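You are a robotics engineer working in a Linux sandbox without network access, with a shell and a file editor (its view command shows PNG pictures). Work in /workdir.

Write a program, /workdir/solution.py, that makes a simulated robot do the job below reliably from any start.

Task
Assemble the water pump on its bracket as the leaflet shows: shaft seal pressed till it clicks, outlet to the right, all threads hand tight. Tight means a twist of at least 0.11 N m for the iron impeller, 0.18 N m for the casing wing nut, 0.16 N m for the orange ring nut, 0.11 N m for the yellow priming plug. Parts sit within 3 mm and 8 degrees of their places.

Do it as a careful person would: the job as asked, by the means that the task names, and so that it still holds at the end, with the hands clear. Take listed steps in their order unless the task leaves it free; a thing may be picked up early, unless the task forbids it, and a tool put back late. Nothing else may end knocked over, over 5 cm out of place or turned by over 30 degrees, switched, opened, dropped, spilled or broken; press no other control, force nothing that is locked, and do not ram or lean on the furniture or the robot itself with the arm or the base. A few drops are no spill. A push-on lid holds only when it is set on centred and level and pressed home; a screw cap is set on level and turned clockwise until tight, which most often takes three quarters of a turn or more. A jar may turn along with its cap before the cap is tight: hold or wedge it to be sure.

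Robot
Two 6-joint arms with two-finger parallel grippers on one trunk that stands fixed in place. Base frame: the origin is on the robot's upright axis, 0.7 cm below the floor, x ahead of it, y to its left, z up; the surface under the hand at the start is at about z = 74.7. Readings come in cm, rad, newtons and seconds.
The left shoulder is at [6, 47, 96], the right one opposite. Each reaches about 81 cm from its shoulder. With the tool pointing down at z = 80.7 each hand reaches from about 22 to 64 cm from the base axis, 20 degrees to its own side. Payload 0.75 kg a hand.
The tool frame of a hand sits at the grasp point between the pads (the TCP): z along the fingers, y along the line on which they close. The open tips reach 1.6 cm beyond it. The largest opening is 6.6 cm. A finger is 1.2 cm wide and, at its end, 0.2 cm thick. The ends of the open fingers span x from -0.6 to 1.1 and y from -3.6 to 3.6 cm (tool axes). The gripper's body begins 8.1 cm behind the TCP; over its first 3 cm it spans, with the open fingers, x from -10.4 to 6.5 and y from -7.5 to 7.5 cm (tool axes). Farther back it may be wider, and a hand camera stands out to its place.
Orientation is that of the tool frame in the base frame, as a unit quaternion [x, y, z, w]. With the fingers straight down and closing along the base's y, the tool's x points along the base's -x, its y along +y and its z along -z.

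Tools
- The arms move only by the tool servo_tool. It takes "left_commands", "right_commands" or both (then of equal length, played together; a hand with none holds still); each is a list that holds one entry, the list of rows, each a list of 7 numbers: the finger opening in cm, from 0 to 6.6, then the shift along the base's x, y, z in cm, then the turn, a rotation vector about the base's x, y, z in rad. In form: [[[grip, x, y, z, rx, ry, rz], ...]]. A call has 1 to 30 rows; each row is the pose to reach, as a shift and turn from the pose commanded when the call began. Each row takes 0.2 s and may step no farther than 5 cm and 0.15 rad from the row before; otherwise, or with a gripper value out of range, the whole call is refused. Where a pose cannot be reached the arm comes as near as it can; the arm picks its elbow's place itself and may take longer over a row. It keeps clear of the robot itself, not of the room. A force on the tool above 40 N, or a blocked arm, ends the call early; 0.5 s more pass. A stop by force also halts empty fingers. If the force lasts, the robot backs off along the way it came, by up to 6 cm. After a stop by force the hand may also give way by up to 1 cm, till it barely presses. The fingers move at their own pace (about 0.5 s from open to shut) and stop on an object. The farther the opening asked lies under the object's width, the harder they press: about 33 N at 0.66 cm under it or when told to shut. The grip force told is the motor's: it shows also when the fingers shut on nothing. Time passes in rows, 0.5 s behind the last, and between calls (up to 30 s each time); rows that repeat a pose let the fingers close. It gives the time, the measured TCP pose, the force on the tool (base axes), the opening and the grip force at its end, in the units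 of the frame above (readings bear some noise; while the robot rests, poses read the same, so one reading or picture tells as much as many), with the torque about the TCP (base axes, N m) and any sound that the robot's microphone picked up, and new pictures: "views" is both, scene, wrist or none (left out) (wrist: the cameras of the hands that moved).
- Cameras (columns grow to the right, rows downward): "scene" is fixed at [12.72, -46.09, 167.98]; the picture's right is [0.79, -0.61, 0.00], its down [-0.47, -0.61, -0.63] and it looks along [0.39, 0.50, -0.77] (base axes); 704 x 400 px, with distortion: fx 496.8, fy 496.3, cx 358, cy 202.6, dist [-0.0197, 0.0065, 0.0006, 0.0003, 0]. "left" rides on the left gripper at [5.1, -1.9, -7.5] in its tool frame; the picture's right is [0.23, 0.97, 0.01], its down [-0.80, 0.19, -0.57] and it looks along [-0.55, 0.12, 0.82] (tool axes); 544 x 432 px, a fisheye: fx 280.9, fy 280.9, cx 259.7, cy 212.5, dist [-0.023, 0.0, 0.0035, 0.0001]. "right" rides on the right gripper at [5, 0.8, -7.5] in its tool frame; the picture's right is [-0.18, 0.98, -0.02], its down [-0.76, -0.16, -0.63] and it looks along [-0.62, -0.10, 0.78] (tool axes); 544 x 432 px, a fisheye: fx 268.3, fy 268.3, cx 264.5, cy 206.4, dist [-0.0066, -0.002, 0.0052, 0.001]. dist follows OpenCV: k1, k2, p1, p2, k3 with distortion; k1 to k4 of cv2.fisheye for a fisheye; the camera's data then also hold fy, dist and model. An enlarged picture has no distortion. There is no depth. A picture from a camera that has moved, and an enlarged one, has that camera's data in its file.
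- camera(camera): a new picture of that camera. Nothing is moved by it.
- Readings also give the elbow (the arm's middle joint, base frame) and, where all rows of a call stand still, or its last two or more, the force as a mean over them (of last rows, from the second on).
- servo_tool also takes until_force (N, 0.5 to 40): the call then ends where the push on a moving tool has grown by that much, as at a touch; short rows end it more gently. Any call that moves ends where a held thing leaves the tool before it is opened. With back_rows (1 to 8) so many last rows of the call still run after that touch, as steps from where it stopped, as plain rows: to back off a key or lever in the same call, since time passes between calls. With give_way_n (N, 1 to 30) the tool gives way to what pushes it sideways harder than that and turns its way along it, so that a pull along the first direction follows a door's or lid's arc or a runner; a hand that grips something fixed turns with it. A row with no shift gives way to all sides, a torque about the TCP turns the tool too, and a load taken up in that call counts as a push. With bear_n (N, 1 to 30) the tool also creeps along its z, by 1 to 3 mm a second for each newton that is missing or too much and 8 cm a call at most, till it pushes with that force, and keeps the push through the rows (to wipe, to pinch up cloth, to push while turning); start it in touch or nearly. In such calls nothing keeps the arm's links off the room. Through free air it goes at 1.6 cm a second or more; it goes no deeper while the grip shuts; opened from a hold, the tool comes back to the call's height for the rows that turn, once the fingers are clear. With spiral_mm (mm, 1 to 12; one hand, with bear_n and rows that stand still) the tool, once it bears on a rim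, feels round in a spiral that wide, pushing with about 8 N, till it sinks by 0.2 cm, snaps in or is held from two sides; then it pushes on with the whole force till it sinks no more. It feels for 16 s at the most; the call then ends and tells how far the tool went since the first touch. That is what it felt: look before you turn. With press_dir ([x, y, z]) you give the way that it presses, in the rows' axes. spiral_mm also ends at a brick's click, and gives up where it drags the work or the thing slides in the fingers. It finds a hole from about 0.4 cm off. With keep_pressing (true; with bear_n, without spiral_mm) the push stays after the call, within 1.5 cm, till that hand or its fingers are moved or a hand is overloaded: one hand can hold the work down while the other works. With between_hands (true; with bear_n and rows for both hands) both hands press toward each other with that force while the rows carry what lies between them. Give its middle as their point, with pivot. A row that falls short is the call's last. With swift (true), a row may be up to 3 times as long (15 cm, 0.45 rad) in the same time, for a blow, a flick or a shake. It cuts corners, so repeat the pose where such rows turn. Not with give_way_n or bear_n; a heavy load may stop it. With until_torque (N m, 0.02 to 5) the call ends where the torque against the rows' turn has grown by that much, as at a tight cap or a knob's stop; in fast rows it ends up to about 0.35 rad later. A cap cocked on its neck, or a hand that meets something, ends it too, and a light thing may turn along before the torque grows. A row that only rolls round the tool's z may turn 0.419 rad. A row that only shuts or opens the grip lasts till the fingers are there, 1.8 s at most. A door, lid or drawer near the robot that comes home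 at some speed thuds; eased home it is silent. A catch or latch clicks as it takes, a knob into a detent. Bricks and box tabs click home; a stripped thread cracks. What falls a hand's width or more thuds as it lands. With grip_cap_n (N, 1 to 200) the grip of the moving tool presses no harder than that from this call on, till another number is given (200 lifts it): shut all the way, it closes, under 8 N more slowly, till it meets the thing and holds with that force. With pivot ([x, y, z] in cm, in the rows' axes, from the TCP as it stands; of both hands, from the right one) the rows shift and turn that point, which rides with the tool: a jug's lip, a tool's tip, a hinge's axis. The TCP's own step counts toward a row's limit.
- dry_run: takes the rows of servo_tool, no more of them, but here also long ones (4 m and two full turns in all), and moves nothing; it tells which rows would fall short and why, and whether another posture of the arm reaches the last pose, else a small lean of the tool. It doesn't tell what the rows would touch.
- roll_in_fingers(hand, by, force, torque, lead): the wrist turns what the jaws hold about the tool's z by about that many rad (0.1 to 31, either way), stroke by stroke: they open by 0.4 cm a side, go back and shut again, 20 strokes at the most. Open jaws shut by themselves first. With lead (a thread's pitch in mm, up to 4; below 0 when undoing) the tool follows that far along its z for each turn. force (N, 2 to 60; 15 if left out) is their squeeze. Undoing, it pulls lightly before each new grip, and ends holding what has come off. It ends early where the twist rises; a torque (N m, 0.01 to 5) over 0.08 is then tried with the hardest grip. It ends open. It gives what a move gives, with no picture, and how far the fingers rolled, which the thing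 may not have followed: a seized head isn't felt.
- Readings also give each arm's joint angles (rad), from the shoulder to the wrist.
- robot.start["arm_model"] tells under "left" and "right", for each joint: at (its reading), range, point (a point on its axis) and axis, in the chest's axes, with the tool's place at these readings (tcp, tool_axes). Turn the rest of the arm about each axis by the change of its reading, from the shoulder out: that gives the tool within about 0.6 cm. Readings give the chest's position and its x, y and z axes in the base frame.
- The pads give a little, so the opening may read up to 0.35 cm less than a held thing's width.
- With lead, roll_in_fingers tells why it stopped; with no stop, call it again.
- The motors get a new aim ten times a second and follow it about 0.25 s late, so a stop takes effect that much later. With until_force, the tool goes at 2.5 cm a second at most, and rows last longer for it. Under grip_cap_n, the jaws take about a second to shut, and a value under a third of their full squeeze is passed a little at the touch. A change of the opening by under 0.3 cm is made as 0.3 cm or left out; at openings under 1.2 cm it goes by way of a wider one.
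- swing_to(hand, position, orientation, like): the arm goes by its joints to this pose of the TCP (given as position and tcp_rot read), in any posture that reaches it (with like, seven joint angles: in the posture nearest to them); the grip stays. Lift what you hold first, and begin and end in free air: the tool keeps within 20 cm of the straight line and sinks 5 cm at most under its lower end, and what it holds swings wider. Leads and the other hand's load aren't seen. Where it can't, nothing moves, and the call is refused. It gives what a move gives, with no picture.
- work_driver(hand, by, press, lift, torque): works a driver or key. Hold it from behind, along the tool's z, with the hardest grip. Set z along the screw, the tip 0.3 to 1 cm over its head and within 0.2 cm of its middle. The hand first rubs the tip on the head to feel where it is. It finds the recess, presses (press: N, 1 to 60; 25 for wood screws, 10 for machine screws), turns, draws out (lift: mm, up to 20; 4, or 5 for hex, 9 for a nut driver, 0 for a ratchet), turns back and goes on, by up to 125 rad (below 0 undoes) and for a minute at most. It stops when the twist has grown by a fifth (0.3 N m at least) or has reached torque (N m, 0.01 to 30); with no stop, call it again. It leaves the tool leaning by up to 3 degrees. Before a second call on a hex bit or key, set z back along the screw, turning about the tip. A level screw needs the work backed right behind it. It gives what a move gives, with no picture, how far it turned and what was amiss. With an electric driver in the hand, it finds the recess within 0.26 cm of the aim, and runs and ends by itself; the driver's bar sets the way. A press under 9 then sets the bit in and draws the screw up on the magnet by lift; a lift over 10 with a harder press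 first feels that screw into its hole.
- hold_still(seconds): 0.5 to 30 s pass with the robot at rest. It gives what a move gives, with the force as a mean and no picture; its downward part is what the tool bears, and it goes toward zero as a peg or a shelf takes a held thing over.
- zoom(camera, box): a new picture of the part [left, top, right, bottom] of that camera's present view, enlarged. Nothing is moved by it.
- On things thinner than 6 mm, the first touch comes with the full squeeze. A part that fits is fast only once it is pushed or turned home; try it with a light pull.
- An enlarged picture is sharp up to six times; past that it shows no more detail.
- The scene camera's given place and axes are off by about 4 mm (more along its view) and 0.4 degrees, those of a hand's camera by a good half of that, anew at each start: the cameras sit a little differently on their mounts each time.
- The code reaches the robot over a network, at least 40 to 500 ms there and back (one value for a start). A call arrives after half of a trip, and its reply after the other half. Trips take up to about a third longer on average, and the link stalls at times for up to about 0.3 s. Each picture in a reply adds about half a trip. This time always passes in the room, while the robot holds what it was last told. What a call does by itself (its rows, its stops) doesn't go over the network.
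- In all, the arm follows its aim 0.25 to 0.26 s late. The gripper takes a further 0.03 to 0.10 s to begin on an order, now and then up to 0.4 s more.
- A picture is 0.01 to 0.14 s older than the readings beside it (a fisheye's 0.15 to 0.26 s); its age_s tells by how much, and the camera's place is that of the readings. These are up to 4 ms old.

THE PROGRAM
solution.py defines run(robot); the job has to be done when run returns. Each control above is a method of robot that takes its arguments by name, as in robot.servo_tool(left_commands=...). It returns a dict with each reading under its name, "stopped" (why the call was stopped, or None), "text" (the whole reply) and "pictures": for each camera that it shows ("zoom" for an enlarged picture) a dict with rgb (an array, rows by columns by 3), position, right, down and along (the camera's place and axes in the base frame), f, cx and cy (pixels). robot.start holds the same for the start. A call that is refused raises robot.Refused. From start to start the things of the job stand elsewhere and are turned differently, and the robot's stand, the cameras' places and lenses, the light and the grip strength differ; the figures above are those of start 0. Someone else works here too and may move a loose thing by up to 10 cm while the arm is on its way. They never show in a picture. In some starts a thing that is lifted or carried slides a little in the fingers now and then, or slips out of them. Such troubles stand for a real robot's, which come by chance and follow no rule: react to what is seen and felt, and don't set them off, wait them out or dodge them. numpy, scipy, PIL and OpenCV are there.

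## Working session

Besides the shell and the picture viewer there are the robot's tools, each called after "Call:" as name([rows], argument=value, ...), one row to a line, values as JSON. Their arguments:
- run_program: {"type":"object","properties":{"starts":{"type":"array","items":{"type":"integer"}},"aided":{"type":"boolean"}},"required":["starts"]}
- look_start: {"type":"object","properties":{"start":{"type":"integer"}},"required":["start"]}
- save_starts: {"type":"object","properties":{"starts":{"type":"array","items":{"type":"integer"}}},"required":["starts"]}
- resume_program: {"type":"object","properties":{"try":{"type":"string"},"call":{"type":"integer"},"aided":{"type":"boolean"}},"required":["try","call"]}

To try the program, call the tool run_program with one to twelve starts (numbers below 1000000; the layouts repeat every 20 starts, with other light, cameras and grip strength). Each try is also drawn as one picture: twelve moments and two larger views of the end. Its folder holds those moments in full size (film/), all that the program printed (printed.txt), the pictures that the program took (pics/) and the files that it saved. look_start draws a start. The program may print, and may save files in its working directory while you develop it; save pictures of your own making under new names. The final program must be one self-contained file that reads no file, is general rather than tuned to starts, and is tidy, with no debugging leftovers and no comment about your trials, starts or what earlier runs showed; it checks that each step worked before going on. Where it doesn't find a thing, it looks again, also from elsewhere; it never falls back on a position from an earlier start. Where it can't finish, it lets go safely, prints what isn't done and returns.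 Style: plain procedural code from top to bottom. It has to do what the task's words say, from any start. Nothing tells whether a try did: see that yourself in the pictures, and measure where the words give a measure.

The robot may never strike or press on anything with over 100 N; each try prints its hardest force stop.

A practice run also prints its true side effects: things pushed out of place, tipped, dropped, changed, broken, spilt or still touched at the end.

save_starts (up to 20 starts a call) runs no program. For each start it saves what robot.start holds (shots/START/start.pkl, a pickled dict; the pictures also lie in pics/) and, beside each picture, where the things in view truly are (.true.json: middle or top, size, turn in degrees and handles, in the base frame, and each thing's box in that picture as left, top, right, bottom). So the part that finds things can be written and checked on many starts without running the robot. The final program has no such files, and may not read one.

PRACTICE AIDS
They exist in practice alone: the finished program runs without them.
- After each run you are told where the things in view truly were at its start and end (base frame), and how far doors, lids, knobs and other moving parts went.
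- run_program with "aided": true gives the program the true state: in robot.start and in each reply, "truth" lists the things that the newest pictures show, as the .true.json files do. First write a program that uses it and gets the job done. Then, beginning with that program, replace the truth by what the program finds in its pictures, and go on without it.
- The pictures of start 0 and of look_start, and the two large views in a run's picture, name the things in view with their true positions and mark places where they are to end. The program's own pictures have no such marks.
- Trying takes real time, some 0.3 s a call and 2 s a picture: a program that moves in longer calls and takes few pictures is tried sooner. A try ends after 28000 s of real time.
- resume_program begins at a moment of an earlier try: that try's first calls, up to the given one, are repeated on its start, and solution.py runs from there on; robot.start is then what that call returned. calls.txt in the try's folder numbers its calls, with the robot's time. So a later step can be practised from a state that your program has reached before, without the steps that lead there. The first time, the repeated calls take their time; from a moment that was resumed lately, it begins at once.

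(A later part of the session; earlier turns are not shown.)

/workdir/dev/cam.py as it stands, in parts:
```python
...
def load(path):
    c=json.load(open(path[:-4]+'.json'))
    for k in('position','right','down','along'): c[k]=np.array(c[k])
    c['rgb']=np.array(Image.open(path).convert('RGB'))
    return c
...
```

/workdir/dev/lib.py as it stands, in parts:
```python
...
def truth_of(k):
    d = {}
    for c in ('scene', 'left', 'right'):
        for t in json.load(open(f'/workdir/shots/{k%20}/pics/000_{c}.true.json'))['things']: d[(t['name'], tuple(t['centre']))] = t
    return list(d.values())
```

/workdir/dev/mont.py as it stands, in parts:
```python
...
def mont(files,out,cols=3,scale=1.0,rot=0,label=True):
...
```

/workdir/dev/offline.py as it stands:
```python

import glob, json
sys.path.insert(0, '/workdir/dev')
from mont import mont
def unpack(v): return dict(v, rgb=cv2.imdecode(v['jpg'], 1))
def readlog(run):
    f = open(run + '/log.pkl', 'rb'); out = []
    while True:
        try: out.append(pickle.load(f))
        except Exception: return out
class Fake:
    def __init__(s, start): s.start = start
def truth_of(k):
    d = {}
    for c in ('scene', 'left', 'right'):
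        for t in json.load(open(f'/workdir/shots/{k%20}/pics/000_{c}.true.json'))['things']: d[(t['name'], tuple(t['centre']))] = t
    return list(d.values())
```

```bash
cd /workdir; ls; ls dev dev/src runs; cat dev/build.sh; cat dev/src/10_geometry.py
```

```text
__pycache__
dev
pics
runs
shots
solution.py
start0
dev:
__pycache__
ba.py
build.sh
cam.py
devtail.py
e1.py
fiterr.py
fiterr2.py
kin.py
lib.py
m.png
m2.png
m3.png
mont.py
offline.py
sfm.py
src
t_cal.py

dev/src:
10_geometry.py
20_motion.py
30_calib.py

runs:
002_start0
003_start0
005_start0
006_start0
007_start0
008_start0
008_start1
008_start10
008_start12
009_start0
009_start12
010_start0
010_start101
010_start102
010_start103
010_start106
010_start108
010_start111
010_start113
010_start115
010_start116
010_start118
010_start119
#!/bin/bash
# usage: build.sh [experiment file]  (no argument: final program)
cd /workdir
if [ -z "$1" ]; then cat dev/src/*.py > solution.py; else (echo 'import os; os.environ["OPENBLAS_NUM_THREADS"]="1"'; cat dev/src/*.py dev/devtail.py "$@") > solution.py; fi
(echo 'import os; os.environ["OPENBLAS_NUM_THREADS"]="1"'; cat dev/src/*.py dev/devtail.py dev/offline.py) > dev/lib.py
python3 -m py_compile solution.py
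"""Assemble the water pump on its bracket with two arms and their hand cameras.

Lengths are in cm, angles in rad, and a pose is a 4 x 4 matrix in the base frame.
"""
import cv2
import numpy as np
from numpy.linalg import inv, norm
from scipy import ndimage, sparse
from scipy.sparse.csgraph import connected_components
from scipy.spatial import ConvexHull
from scipy.spatial.transform import Rotation

cv2.setNumThreads(1)

HANDS = ("left", "right")
OTHER = {"left": "right", "right": "left"}
UP = np.array([0.0, 0.0, 1.0])

LINK = {}    # the robot and its latest readings
ARM = {}     # per hand: calibration, commanded pose and grip
ROOM = {}    # bench height, size of the kit, obstacles
BODY = {}    # per thing: its kind, its pose and the hand that holds it


# ---------------------------------------------------------------- geometry

def frame(turn=(0, 0, 0), shift=(0, 0, 0)):
    """Pose(s) from rotation vector(s) and shift(s)."""
    turn, shift = np.broadcast_arrays(np.asarray(turn, float), np.asarray(shift, float))
    pose = np.zeros(turn.shape[:-1] + (4, 4))
    matrix = Rotation.from_rotvec(turn.reshape(-1, 3).copy()).as_matrix()
    pose[..., :3, :3] = matrix.reshape(turn.shape + (3,))
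    pose[..., :3, 3] = shift
    pose[..., 3, 3] = 1
    return pose


def spin(axis, angle):
    """Pose(s) turned about the x (0), y (1) or z (2) axis."""
    angle = np.asarray(angle, float)
    i, j = (axis + 1) % 3, (axis + 2) % 3
    pose = np.zeros(angle.shape + (4, 4)) + np.eye(4)
    pose[..., i, i] = pose[..., j, j] = np.cos(angle)
    pose[..., j, i] = np.sin(angle)
    pose[..., i, j] = -np.sin(angle)
    return pose


def shifted(pose, shift):
    return frame(shift=shift) @ pose


def nudged(pose, twist):
    """The pose turned about its own origin by twist[:3] and shifted by twist[3:]."""
    twist = np.asarray(twist, float)
    result = frame(twist[..., :3]) @ pose
    result[..., :3, 3] = pose[..., :3, 3] + twist[..., 3:]
    return result


def twist_between(start, end):
    """The twist that nudges start into end."""
    turn = end[..., :3, :3] @ np.swapaxes(start[..., :3, :3], -1, -2)
    return np.concatenate([Rotation.from_matrix(turn).as_rotvec(), end[..., :3, 3] - start[..., :3, 3]], -1)


def carry_points(pose, points):
    return np.asarray(points, float) @ np.swapaxes(pose[..., :3, :3], -1, -2) + (
        pose[:3, 3] if pose.ndim == 2 else pose[..., None, :3, 3])


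def unit(vectors):
    return vectors / (norm(vectors, axis=-1, keepdims=True) + 1e-12)


def wrapped(angle, period=2 * np.pi):
    return (angle + period / 2) % period - period / 2


def yaw_of(pose):
    return np.arctan2(pose[..., 1, 0], pose[..., 0, 0])


def tilt_of(pose):
    return np.arccos(np.clip(pose[..., 2, 2], -1, 1))


def combinations(*values):
    """Every combination of the values, as one flat array for each."""
    return [grid.ravel() for grid in np.meshgrid(*values, indexing="ij")]


# ---------------------------------------------------------------- arms

UPPER_ARM, FOREARM, TOOL_LENGTH, ELBOW_CRANK = 30.585, 30.0, 19.98, 0.196
FULL_OPEN = 6.6


def forward(hand, joints):
    """Tool pose(s) for six joint angles, counted alike for both arms."""
    waist, shoulder, elbow, twist, pitch, roll = np.moveaxis(np.asarray(joints, float), -1, 0)
    return (frame(shift=ARM[hand]["shoulder"]) @ spin(2, waist) @ spin(1, shoulder + ELBOW_CRANK)
            @ frame(shift=UP * UPPER_ARM) @ spin(1, elbow - ELBOW_CRANK) @ frame(shift=UP * FOREARM)
            @ spin(2, twist) @ spin(1, pitch) @ spin(2, roll) @ frame(shift=UP * TOOL_LENGTH))


def wrist_offset(hand, tool):
    return tool[..., :3, 3] - TOOL_LENGTH * tool[..., :3, 2] - ARM[hand]["shoulder"]


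def inverse(hand, tool):
    """Joint angles for tool pose(s); the arm is stretched where the pose is too far."""
    wrist = wrist_offset(hand, tool)
    cosine = (np.sum(wrist ** 2, -1) - UPPER_ARM ** 2 - FOREARM ** 2) / (2 * UPPER_ARM * FOREARM)
    bend = np.arccos(np.clip(cosine, -1, 1))
    waist = np.arctan2(wrist[..., 1], wrist[..., 0])
    lift = (np.arctan2(norm(wrist[..., :2], axis=-1), wrist[..., 2])
            - np.arctan2(FOREARM * np.sin(bend), UPPER_ARM + FOREARM * np.cos(bend)))
    rest = spin(1, -lift - bend) @ spin(2, -waist) @ tool
    return np.stack([waist, lift - ELBOW_CRANK, bend + ELBOW_CRANK,
                     np.arctan2(rest[..., 1, 2], rest[..., 0, 2]), tilt_of(rest),
                     np.arctan2(rest[..., 2, 1], -rest[..., 2, 0])], -1)


def heading(hand, point):
    """Direction from the shoulder to the point(s), seen from above."""
    offset = np.asarray(point)[..., :2] - ARM[hand]["shoulder"][:2]
    return np.arctan2(offset[..., 1], offset[..., 0])


def leaning(point, direction, lean, roll=0.0):
    """Tool pose(s) at the point with the fingers leaning from straight down toward the direction."""
    return frame(shift=point) @ spin(2, direction) @ spin(1, np.pi - np.asarray(lean)) @ spin(2, roll)


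def command(name, **arguments):
    reply = getattr(LINK["robot"], name)(**arguments)
    if "left_position" in reply:
        LINK["readings"] = reply
    return reply


def read_pose(hand):
    """The tool pose as the motors tell it."""
    readings = LINK["readings"]
    return frame(Rotation.from_quat(readings[hand + "_tcp_rot"]).as_rotvec(), readings[hand + "_position"])


def gap_of(hand):
    return LINK["readings"][hand + "_finger_gap"]


def with_offsets(hand, pose, offsets):
    joints = inverse(hand, pose)
    return forward(hand, joints + offsets) @ inv(forward(hand, joints)) @ pose


def tool_pose(hand):
    """Where the tool truly is."""
    return with_offsets(hand, read_pose(hand), ARM[hand]["offsets"])


def as_read(hand, pose):
    """What the motors read when the tool truly is at the pose(s)."""
    return with_offsets(hand, pose, -ARM[hand]["offsets"])


def begin(robot):
    start = robot.start
    LINK.update(robot=robot, readings=start)
    for hand in HANDS:
        lens = {key: value for key, value in start["pictures"][hand].items() if key != "rgb"}
        ARM[hand] = dict(shoulder=np.add(start["chest position"], start["arm_model"][hand]["point"][1]),
                         offsets=np.zeros(6), grip=FULL_OPEN, aim=read_pose(hand), lens=lens,
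                         size=start["pictures"][hand]["rgb"].shape[1::-1],
                         mount=inv(read_pose(hand)) @ given_pose(lens))


# ---------------------------------------------------------------- cameras

def given_pose(picture):
    axes = np.column_stack([picture["right"], picture["down"], picture["along"]])
    return frame(Rotation.from_matrix(axes).as_rotvec(), picture["position"])


def fisheye_gain(view, angle):
    return 1 + sum(k * angle ** (2 * n + 2) for n, k in enumerate(view["dist"]))


def project(view, points):
    """Pixels of base-frame points in a hand picture or an enlarged one."""
    local = carry_points(inv(view["pose"]), points)
    if view.get("model") == "fisheye":
        radius = norm(local[..., :2], axis=-1, keepdims=True) + 1e-9
        angle = np.arctan2(radius, local[..., 2:])
        flat = local[..., :2] / radius * angle * fisheye_gain(view, np.minimum(angle, 1.3))
    else:
        flat = local[..., :2] / np.maximum(local[..., 2:], 1e-3)
    return flat * [view["f"], view.get("fy", view["f"])] + [view["cx"], view["cy"]]


def lens_rays(view, pixels):
    """Unit rays through the pixels, in the camera's own axes."""
    flat = (np.asarray(pixels, float) - [view["cx"], view["cy"]]) / [view["f"], view.get("fy", view["f"])]
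    radius = norm(flat, axis=-1, keepdims=True) + 1e-9
    angle = np.arctan(radius)
    if view.get("model") == "fisheye":
        for _ in range(6):
            angle = radius / fisheye_gain(view, angle)
    return np.concatenate([flat / radius * np.sin(angle), np.cos(angle)], -1)


def camera_now(hand):
    return dict(ARM[hand]["lens"], pose=tool_pose(hand) @ ARM[hand]["mount"])


def as_view(camera, picture):
    """A picture with its camera's true pose and the state of both grippers."""
    view = dict(picture, camera=camera, grippers={hand: (tool_pose(hand), gap_of(hand)) for hand in HANDS})
    if camera in HANDS:
        view.update(pose=camera_now(camera)["pose"], read=read_pose(camera))
    else:
        view.update(pose=given_pose(picture))
    return view


def snapshot(hand):
    return as_view(hand, command("camera", camera=hand)["pictures"][hand])


def close_up(hand, points, margin=0.5):
    """An enlarged picture that holds the points and a margin around them."""
    around = np.reshape(points, (-1, 1, 3)) + margin * np.vstack([np.eye(3), -np.eye(3)])
    size = np.array(ARM[hand]["size"])
    pixels = np.clip(project(camera_now(hand), around.reshape(-1, 3)), 0, size)
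    half = np.clip(np.ptp(pixels, axis=0).max() / 2, 40, size.min() / 2)
    middle = np.clip((pixels.min(0) + pixels.max(0)) / 2, half, size - half)
    box = [int(value) for value in np.r_[middle - half, middle + half]]
    return as_view(hand, command("zoom", camera=hand, box=box)["pictures"]["zoom"])
```

```bash
cd /workdir; cat dev/src/20_motion.py dev/src/30_calib.py dev/devtail.py dev/offline.py dev/e1.py dev/t_cal.py
```

```text
# ---------------------------------------------------------------- motion

def play(hand, aims, grip=None, **options):
    """Command a run of poses (as the motors read them), one a row."""
    arm = ARM[hand]
    if grip is not None:
        arm["grip"] = float(np.clip(grip, 0, FULL_OPEN))
    aims = np.reshape(aims, (-1, 4, 4))
    for first in range(0, len(aims), 30):
        part = aims[first:first + 30]
        rows = [[arm["grip"], *twist[3:], *twist[:3]] for twist in twist_between(arm["aim"], part).tolist()]
        reply = command("servo_tool", **{hand + "_commands": [rows]}, **options)
        arm["aim"] = read_pose(hand) if reply["stopped"] else part[-1]
        if reply["stopped"]:
            break
    return reply


def paced(poses, pace):
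    """Thin a dense run of poses out to rows of at most that many cm, easing in and out."""
    steps = twist_between(poses[:-1], poses[1:])
    cost = np.maximum(norm(steps[:, :3], axis=1) / 0.13, norm(steps[:, 3:], axis=1) / pace)
    along = np.r_[0, np.cumsum(cost)]
    ease = min(0.4, along[-1] / 3)
    marks = np.linspace(ease, along[-1] - ease, int(np.ceil(along[-1] - 2 * ease)) + 1)
    return poses[np.r_[np.searchsorted(along, marks) if along[-1] > 0.5 else [], len(poses) - 1].astype(int)]


def joint_path(hand, start, end, count=400):
    return forward(hand, np.linspace(inverse(hand, start), inverse(hand, end), count))


def swing(hand, goal, grip=None, pace=4.0):
    """Go to a true pose by the joints."""
    return play(hand, paced(joint_path(hand, ARM[hand]["aim"], as_read(hand, goal)), pace), grip)


def park(hand):
    point = ARM[hand]["shoulder"] + [24, 0, 6]
    swing(hand, leaning(point, 0.0, 0.1))


# ---------------------------------------------------------------- self-calibration

# x, y to the hand's own side, z, lean, direction of the lean from straight out, roll
SURVEY = [(33, 18, 96, 0.00, 0.0, -0.6), (34, 2, 95, 0.10, 0.0, 0.7), (42, 4, 99, 0.25, -1.2, 1.3),
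          (50, 3, 95, 0.35, 0.6, -0.4), (47, 16, 100, 0.25, 1.3, -1.2), (58, 16, 94, 0.30, -0.3, 0.3),
          (44, 28, 94, 0.00, 0.0, 1.5), (58, 28, 99, 0.20, 0.0, -1.3), (62, 38, 94, 0.25, -0.9, -0.4),
          (50, 44, 98, 0.30, 1.2, 0.0), (34, 42, 96, 0.15, 0.0, -1.6), (32, 30, 98, 0.35, 0.0, 0.2)]


def survey(hand):
    """Pictures of the hand's half of the bench from many sides."""
    side = 1 if hand == "left" else -1
    views = []
    for x, y, z, lean, direction, roll in SURVEY:
        point = np.array([x, side * y, z], float)
        swing(hand, leaning(point, heading(hand, point) - side * direction, lean, -side * (roll + direction)), FULL_OPEN)
        command("hold_still", seconds=0.5)
        views.append(snapshot(hand))
    park(hand)
    return views


def mark_clear_pixels(views):
    """Mask out what stays dark in all of one hand's pictures: its fingers and the lens's rim."""
    grey = np.array([cv2.GaussianBlur(view["rgb"].max(axis=2), (0, 0), 2) for view in views])
    bright = np.percentile(grey, 80, axis=0)
    clear = cv2.erode((bright > 0.55 * np.percentile(bright, 80)).astype(np.uint8), np.ones((11, 11)))
    for view in views:
        view["clear"] = clear


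def feature_tracks(views):
    """Spots seen in three or more pictures: for each sighting its picture, its spot and its ray."""
    sift = cv2.SIFT_create(1500, contrastThreshold=0.012)
    rays, looks = [], []
    for view in views:
        spots, look = sift.detectAndCompute(cv2.cvtColor(view["rgb"], cv2.COLOR_RGB2GRAY), view["clear"])
        rays.append(lens_rays(view, np.array([spot.pt for spot in spots]) - 0.25))
        looks.append(np.sqrt(look / look.sum(axis=1, keepdims=True)))
    first = np.cumsum([0] + [len(ray) for ray in rays])
    links = []
    for i in range(len(views)):
        for j in range(i):
            distance = 1 - looks[i] @ looks[j].T
            two_best = np.partition(distance, 1, axis=1)[:, :2]
            here = np.flatnonzero(two_best[:, 0] < 0.6 * two_best[:, 1])
            there = distance[here].argmin(axis=1)
            if len(set(there)) < 20:
                continue
            flat = [ray[:, :2] / ray[:, 2:] for ray in (rays[i][here], rays[j][there])]
            agree = cv2.findEssentialMat(*flat, np.eye(3), cv2.RANSAC, 0.99, 0.005, 200)[1].ravel() > 0
            if agree.sum() >= 16:
                links.append(np.c_[first[i] + here, first[j] + there][agree])
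    links = np.vstack(links)
    graph = sparse.coo_matrix((np.ones(len(links)), links.T), (first[-1], first[-1]))
    spot = connected_components(graph, directed=False)[1]
    picture = np.repeat(np.arange(len(views)), np.diff(first))
    sightings = np.bincount(spot)
    distinct = np.bincount(np.unique(spot * len(views) + picture) // len(views))
    keep = ((sightings >= 3) & (distinct == sightings))[spot]
    return picture[keep], np.unique(spot[keep], return_inverse=True)[1], np.vstack(rays)[keep]


def calibrate(views):
    """Bundle adjustment for the joints' offsets and the cameras' mounts. Returns the spots in space."""
    picture, spot, rays = feature_tracks(views)
    count = len(views)
    spread = np.r_[np.tile(np.repeat([0.008, 0.05, 0.003, 0.2], 3), 2), np.tile(np.repeat([0.0012, 0.04], 3), count)]

    def camera_poses(state):
        poses = []
        for hand, own in zip(HANDS, state[:24].reshape(2, 12)):
            read = np.array([view["read"] for view in views if view["camera"] == hand])
            poses.append(with_offsets(hand, read, own[:6]) @ nudged(ARM[hand]["mount"], own[6:]))
        return nudged(np.concatenate(poses), state[24:].reshape(-1, 6))

    def triangulate(poses):
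        sight = np.einsum("nij,nj->ni", poses[picture, :3, :3], rays)
        across = np.eye(3) - sight[:, :, None] * sight[:, None]
        matrix, target = np.zeros((spot.max() + 1, 3, 3)), np.zeros((spot.max() + 1, 3, 1))
        np.add.at(matrix, spot, across + 1e-3 * np.eye(3))
        np.add.at(target, spot, across @ poses[picture, :3, 3:] + 1e-3 * (poses[picture, :3, 3] + 35 * sight)[..., None])
        return np.linalg.solve(matrix, target)[..., 0]

    state = np.zeros(len(spread))
    for step in range(36):
        poses = camera_poses(state)
        if step in (0, 5, 10, 16):
            points = triangulate(poses)
        offset = points[spot] - poses[picture, :3, 3]
        reach, toward = np.maximum(norm(offset, axis=1), 5), unit(offset)
        sight = np.einsum("nij,nj->ni", poses[picture, :3, :3], rays)
        miss = norm(toward - sight, axis=1)
        noise = max(0.0015, 0.05 * 0.8 ** step)
        weight = 1 / np.hypot(noise, miss)
        by_point = (np.eye(3) - toward[:, :, None] * toward[:, None]) / reach[:, None, None]
        blocks = np.concatenate([np.cross(np.eye(3), sight[:, None]), -by_point, by_point], 2) * weight[:, None, None]
        columns = np.c_[6 * picture[:, None] + np.arange(6), 6 * count + 3 * spot[:, None] + np.arange(3)]
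        slope = sparse.csr_matrix((blocks.ravel(), (np.repeat(np.arange(3 * len(miss)), 9),
                                                    np.repeat(columns, 3, axis=0).ravel())))
        pull = slope.T @ ((toward - sight) * weight[:, None]).ravel()
        normal = (slope.T @ slope).tocsc()
        cut = 6 * count
        own = (normal[cut:, cut:] + 2e-3 * sparse.eye(points.size)).tobsr((3, 3))
        own = sparse.bsr_matrix((inv(own.data), own.indices, own.indptr))
        mixed = normal[:cut, cut:]
        chain = np.hstack([np.column_stack([twist_between(poses, camera_poses(state + probe)).ravel() / 1e-4
                                            for probe in 1e-4 * np.eye(len(state))[:24]]), np.eye(cut)])
        reduced = chain.T @ (normal[:cut, :cut] - mixed @ own @ mixed.T).toarray() @ chain
        change = -np.linalg.solve(reduced + np.diag(spread ** -2),
                                  chain.T @ (pull[:cut] - mixed @ (own @ pull[cut:])) + state / spread ** 2)
        state += change
        points -= np.clip((own @ (pull[cut:] + mixed.T @ (chain @ change))).reshape(-1, 3), -5, 5)
    for view, pose in zip(views, camera_poses(state)):
        view["pose"] = pose
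    for hand, own in zip(HANDS, state[:24].reshape(2, 12)):
        ARM[hand].update(offsets=own[:6], mount=nudged(ARM[hand]["mount"], own[6:]))
    ROOM["dbg"] = state, miss, picture
    return points[np.bincount(spot, miss < 0.003) >= 3]


# ---------------------------------------------------------------- dev only
import pickle, time, traceback, sys, os, zlib
np.set_printoptions(precision=2, suppress=True, linewidth=170)
DEV = dict(n=0, t0=time.time(), log=None, truth={}, pics=0)
_command = command
def command(name, **arguments):
    reply = _command(name, **arguments)
    DEV['n'] += 1
    DEV['pics'] += len(reply.get('pictures') or {})
    if reply.get('truth'): DEV['truth'] = reply['truth']
    if DEV['log']:
        slim = {k: v for k, v in reply.items() if k != 'pictures'}
        slim['pictures'] = {c: {a: b for a, b in p.items() if a != 'rgb'} for c, p in (reply.get('pictures') or {}).items()}
        pickle.dump((DEV['n'], name, arguments, slim), DEV['log']); DEV['log'].flush()
    return reply
def say(*a):
    line = ' '.join(f'{x:.2f}' if isinstance(x, float) else str(x) for x in a)
    if DEV.get('out'):
        DEV['out'].write(f"[{DEV['n']} {LINK['readings']['t']:.0f}s] {line}\n"); DEV['out'].flush()
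    else: print(line)
def pack(v):
    return dict({k: x for k, x in v.items() if k not in ('rgb', 'cache')}, jpg=cv2.imencode('.png', v['rgb'])[1])
def run(robot):
    DEV['log'] = open('log.pkl', 'wb'); DEV['out'] = open('out.txt', 'w'); DEV['truth'] = robot.start.get('truth')
    pickle.dump(robot.start, DEV['log'])
    try:
        experiment(robot)
    except BaseException:
        say(traceback.format_exc()); print(traceback.format_exc()[-400:])
    print(f"real {time.time()-DEV['t0']:.0f} cpu {time.process_time():.0f} pics {DEV['pics']}")

import glob, json
sys.path.insert(0, '/workdir/dev')
from mont import mont
def unpack(v): return dict(v, rgb=cv2.imdecode(v['jpg'], 1))
def readlog(run):
    f = open(run + '/log.pkl', 'rb'); out = []
    while True:
        try: out.append(pickle.load(f))
        except Exception: return out
class Fake:
    def __init__(s, start): s.start = start
def truth_of(k):
    d = {}
    for c in ('scene', 'left', 'right'):
        for t in json.load(open(f'/workdir/shots/{k%20}/pics/000_{c}.true.json'))['things']: d[(t['name'], tuple(t['centre']))] = t
    return list(d.values())
def experiment(robot):
    begin(robot)
    park('right')
    views = survey('left') + survey('right')
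    sc = [as_view('scene', command('camera', camera='scene')['pictures']['scene'])]
    pickle.dump([pack(v) for v in views + sc], open('views.pkl', 'wb'))
from lib import *
for run in sorted(glob.glob('../runs/010_*')):
    L=readlog(run); begin(Fake(L[0])); V=[unpack(v) for v in pickle.load(open(run+'/views.pkl','rb'))][:24]
    t=time.time(); mark_clear_pixels(V[:12]); mark_clear_pixels(V[12:]); X=calibrate(V); st,miss,pic=ROOM.pop('dbg')
    k=int(run.split('start')[1]); z=np.median([t['foot_top_z'][0] for t in truth_of(k) if t['name'] in('blue pump casing','cream diffuser','orange ring nut')])
    P=X[(abs(X[:,2]-z)<1.5)&(X[:,0]>22)&(X[:,0]<80)&(abs(X[:,1])<50)]; A=np.c_[np.ones(len(P)),P[:,0]-50,P[:,1]]; c=np.array([np.percentile(P[:,2],30),0,0])
    for s in(.4,.3,.2,.15,.1,.1,.1): w=1/(1+((P[:,2]-A@c)/s)**2); c=np.linalg.lstsq(A*w[:,None],P[:,2]*w,rcond=None)[0]
    print(k,f'{time.time()-t:.0f}s',len(X),np.bincount(pic).min(),(np.median(miss)*275).round(2),'z',z,(c[0]-z).round(2),c[1:]*1000,len(P),np.degrees(st[:6]),st[9:12],st[24:].reshape(-1,6).std(0)[[0,3]]*[1000,10])
    pickle.dump((ARM,X,[v['pose'] for v in V],z),open(run+'/cal.pkl','wb'))
```

View /workdir/start0/pics/000_scene.png

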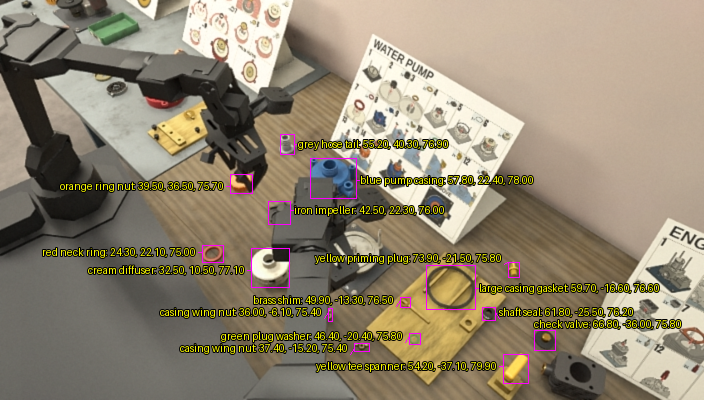

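```bash
cd /workdir/dev; python3 -c "
from lib import *
for t in truth_of(0): print({k:v for k,v in t.items() if k!='box'})
P=pickle.load(open('../runs/007_start0/pics.pkl','rb'))
print([(i,p[0],p[1][0],p[4] is not None) for i,p in enumerate(P)])
"; cat mont.py
```

```text
{'name': 'brass shim', 'centre': [49.9, -13.3, 76.5], 'size': [2.2, 2.2, 0.2], 'yaw': -85.0, 'tilt': 0, 'foot_top_z': [76.4, 76.6]}
{'name': 'cream diffuser', 'centre': [32.5, 10.5, 77.1], 'size': [8.1, 8.1, 4.9], 'yaw': -14.0, 'tilt': 0, 'foot_top_z': [74.7, 79.6]}
{'name': 'red neck ring', 'centre': [24.3, 22.1, 75.0], 'corners': [[22.4, 21.4, 74.7], [25.2, 20.3, 74.7], [26.3, 22.6, 74.7], [23.6, 24.1, 74.7]], 'top_z': 75.2}
{'name': 'large casing gasket', 'centre': [59.7, -16.6, 76.6], 'size': [10.2, 10.2, 0.3], 'yaw': -84.0, 'tilt': 1, 'foot_top_z': [76.2, 77.0]}
{'name': 'blue pump casing', 'centre': [57.8, 22.4, 78.0], 'size': [15.3, 11.3, 6.6], 'yaw': -81.0, 'tilt': 0, 'foot_top_z': [74.7, 81.3]}
{'name': 'check valve', 'centre': [66.8, -36.0, 75.8], 'size': [3.9, 3.9, 2.2], 'yaw': 68.0, 'tilt': 0, 'foot_top_z': [74.7, 76.9]}
{'name': 'grey hose tail', 'centre': [55.2, 40.3, 76.9], 'size': [3.9, 3.9, 4.3], 'yaw': -66.0, 'tilt': 0, 'foot_top_z': [74.7, 79.0]}
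{'name': 'green plug washer', 'centre': [46.4, -20.4, 75.8], 'size': [2.2, 2.2, 0.2], 'yaw': -61.0, 'tilt': 0, 'foot_top_z': [75.6, 75.9]}
{'name': 'shaft seal', 'centre': [61.8, -25.5, 76.2], 'size': [2.5, 2.5, 1.1], 'yaw': 6.0, 'tilt': 0, 'foot_top_z': [75.6, 76.8]}
{'name': 'iron impeller', 'centre': [42.5, 22.3, 76.0], 'size': [6.6, 6.6, 2.6], 'yaw': -14.0, 'tilt': 0, 'foot_top_z': [74.7, 77.2]}
{'name': 'casing wing nut', 'centre': [36.0, -6.1, 75.4], 'size': [2.8, 1.3, 1.5], 'yaw': 39.0, 'tilt': 0, 'foot_top_z': [74.7, 76.2]}
{'name': 'casing wing nut', 'centre': [38.0, -1.1, 75.4], 'size': [2.8, 1.3, 1.5], 'yaw': 82.0, 'tilt': 0, 'foot_top_z': [74.7, 76.2]}
{'name': 'casing wing nut', 'centre': [37.4, -15.2, 75.4], 'size': [2.8, 1.3, 1.5], 'yaw': 139.0, 'tilt': 0, 'foot_top_z': [74.7, 76.2]}
{'name': 'orange ring nut', 'centre': [39.5, 36.5, 75.7], 'size': [5.1, 5.1, 2.1], 'yaw': 112.0, 'tilt': 0, 'foot_top_z': [74.7, 76.8]}
{'name': 'yellow priming plug', 'centre': [73.9, -21.5, 75.8], 'size': [2.2, 2.2, 2.8], 'yaw': -130.0, 'tilt': 90, 'foot_top_z': [74.7, 76.9]}
{'name': 'yellow tee spanner', 'centre': [54.2, -37.1, 79.9], 'size': [5.2, 1.7, 8.5], 'yaw': 8.0, 'tilt': 0, 'foot_top_z': [75.7, 84.2]}
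[(0, 'cream diffuser', 'l', False), (1, 'cream diffuser', 'l', True), (2, 'cream diffuser', 'l', False), (3, 'cream diffuser', 'l', True), (4, 'red neck ring', 'l', False), (5, 'red neck ring', 'l', True), (6, 'red neck ring', 'l', False), (7, 'red neck ring', 'l', True), (8, 'iron impeller', 'l', False), (9, 'iron impeller', 'l', True), (10, 'iron impeller', 'l', False), (11, 'iron impeller', 'l', True), (12, 'orange ring nut', 'l', False), (13, 'orange ring nut', 'l', True), (14, 'orange ring nut', 'l', False), (15, 'orange ring nut', 'l', True), (16, 'grey hose tail', 'l', False), (17, 'grey hose tail', 'l', True), (18, 'grey hose tail', 'l', False), (19, 'grey hose tail', 'l', True), (20, 'blue pump casing', 'l', False), (21, 'blue pump casing', 'l', True), (22, 'blue pump casing', 'l', False), (23, 'blue pump casing', 'l', True), (24, 'casing wing nut', 'r', False), (25, 'casing wing nut', 'r', True), (26, 'casing wing nut', 'r', False), (27, 'casing wing nut', 'r', True), (28, 'green plug washer', 'r', False), (29, 'green plug washer', 'r', True), (30, 'green plug washer', 'r', False), (31, 'green plug washer', 'r', True), (32, 'brass shim', 'r', False), (33, 'brass shim', 'r', True), (34, 'brass shim', 'r', False), (35, 'brass shim', 'r', True), (36, 'large casing gasket', 'r', False), (37, 'large casing gasket', 'r', True), (38, 'large casing gasket', 'r', False), (39, 'large casing gasket', 'r', True), (40, 'block', 'r', False), (41, 'block', 'r', True), (42, 'block', 'r', False), (43, 'block', 'r', True), (44, 'shaft seal', 'r', False), (45, 'shaft seal', 'r', True), (46, 'shaft seal', 'r', False), (47, 'shaft seal', 'r', True), (48, 'check valve', 'r', False), (49, 'check valve', 'r', True), (50, 'check valve', 'r', False), (51, 'check valve', 'r', True), (52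, 'yellow priming plug', 'r', False), (53, 'yellow priming plug', 'r', True), (54, 'grip', 'l', False), (55, 'grip', 'l', True), (56, 'grip', 's', True), (57, 'self', 'r', False), (58, 'grip', 'l', False), (59, 'grip', 'l', True), (60, 'grip', 's', True), (61, 'self', 'r', False), (62, 'grip', 'l', False), (63, 'grip', 'l', True), (64, 'grip', 's', True), (65, 'self', 'r', False), (66, 'grip', 'l', False), (67, 'grip', 'l', True), (68, 'grip', 's', True), (69, 'self', 'r', False)]
import sys,glob
from PIL import Image, ImageDraw
def mont(files,out,cols=3,scale=1.0,rot=0,label=True):
    ims=[Image.open(f).convert('RGB') if isinstance(f,str) else Image.fromarray(f) for f in files]
    if rot: ims=[i.rotate(rot,expand=True) for i in ims]
    if scale!=1: ims=[i.resize((int(i.width*scale),int(i.height*scale)),Image.LANCZOS) for i in ims]
    w=max(i.width for i in ims);h=max(i.height for i in ims)
    rows=(len(ims)+cols-1)//cols
    W=Image.new('RGB',(w*cols,h*rows))
    d=ImageDraw.Draw(W)
    for k,i in enumerate(ims):
        W.paste(i,((k%cols)*w,(k//cols)*h))
        if label and isinstance(files[k],str):
            d.rectangle([(k%cols)*w,(k//cols)*h,(k%cols)*w+6*len(files[k].split('/')[-1]),(k//cols)*h+11],fill=(0,0,0))
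            d.text(((k%cols)*w+2,(k//cols)*h),files[k].split('/')[-1][:-4],fill=(255,255,0))
    W.save(out)
if __name__=='__main__':
    mont(sys.argv[4:],'/workdir/dev/m.png',int(sys.argv[1]),float(sys.argv[2]),int(sys.argv[3]))
```

```bash
cd /workdir/dev; python3 -c "
from lib import *
P=pickle.load(open('../runs/007_start0/pics.pkl','rb'))
mont([P[i][2]['rgb'] for i in (3,7,11,15,19,23,27,31,35,39,47,51)],'m.png',4,0.8)
mont([P[i][2]['rgb'] for i in (1,5,9,13,17,21,25,43,45,49,53,41)],'m2.png',4,0.8)
"; ls ../runs/003_start0/pics/*.png | head -30
```

```text
../runs/003_start0/pics/000_left.png
../runs/003_start0/pics/000_right.png
../runs/003_start0/pics/000_scene.png
../runs/003_start0/pics/002_left.png
../runs/003_start0/pics/002_scene.png
../runs/003_start0/pics/003_zoom.png
../runs/003_start0/pics/004_zoom.png
../runs/003_start0/pics/005_zoom.png
../runs/003_start0/pics/006_zoom.png
../runs/003_start0/pics/007_zoom.png
../runs/003_start0/pics/008_zoom.png
../runs/003_start0/pics/009_zoom.png
../runs/003_start0/pics/010_zoom.png
../runs/003_start0/pics/011_zoom.png
../runs/003_start0/pics/012_left.png
../runs/003_start0/pics/012_scene.png
../runs/003_start0/pics/013_zoom.png
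../runs/003_start0/pics/014_zoom.png
../runs/003_start0/pics/015_left.png
../runs/003_start0/pics/015_scene.png
../runs/003_start0/pics/016_zoom.png
../runs/003_start0/pics/017_zoom.png
```

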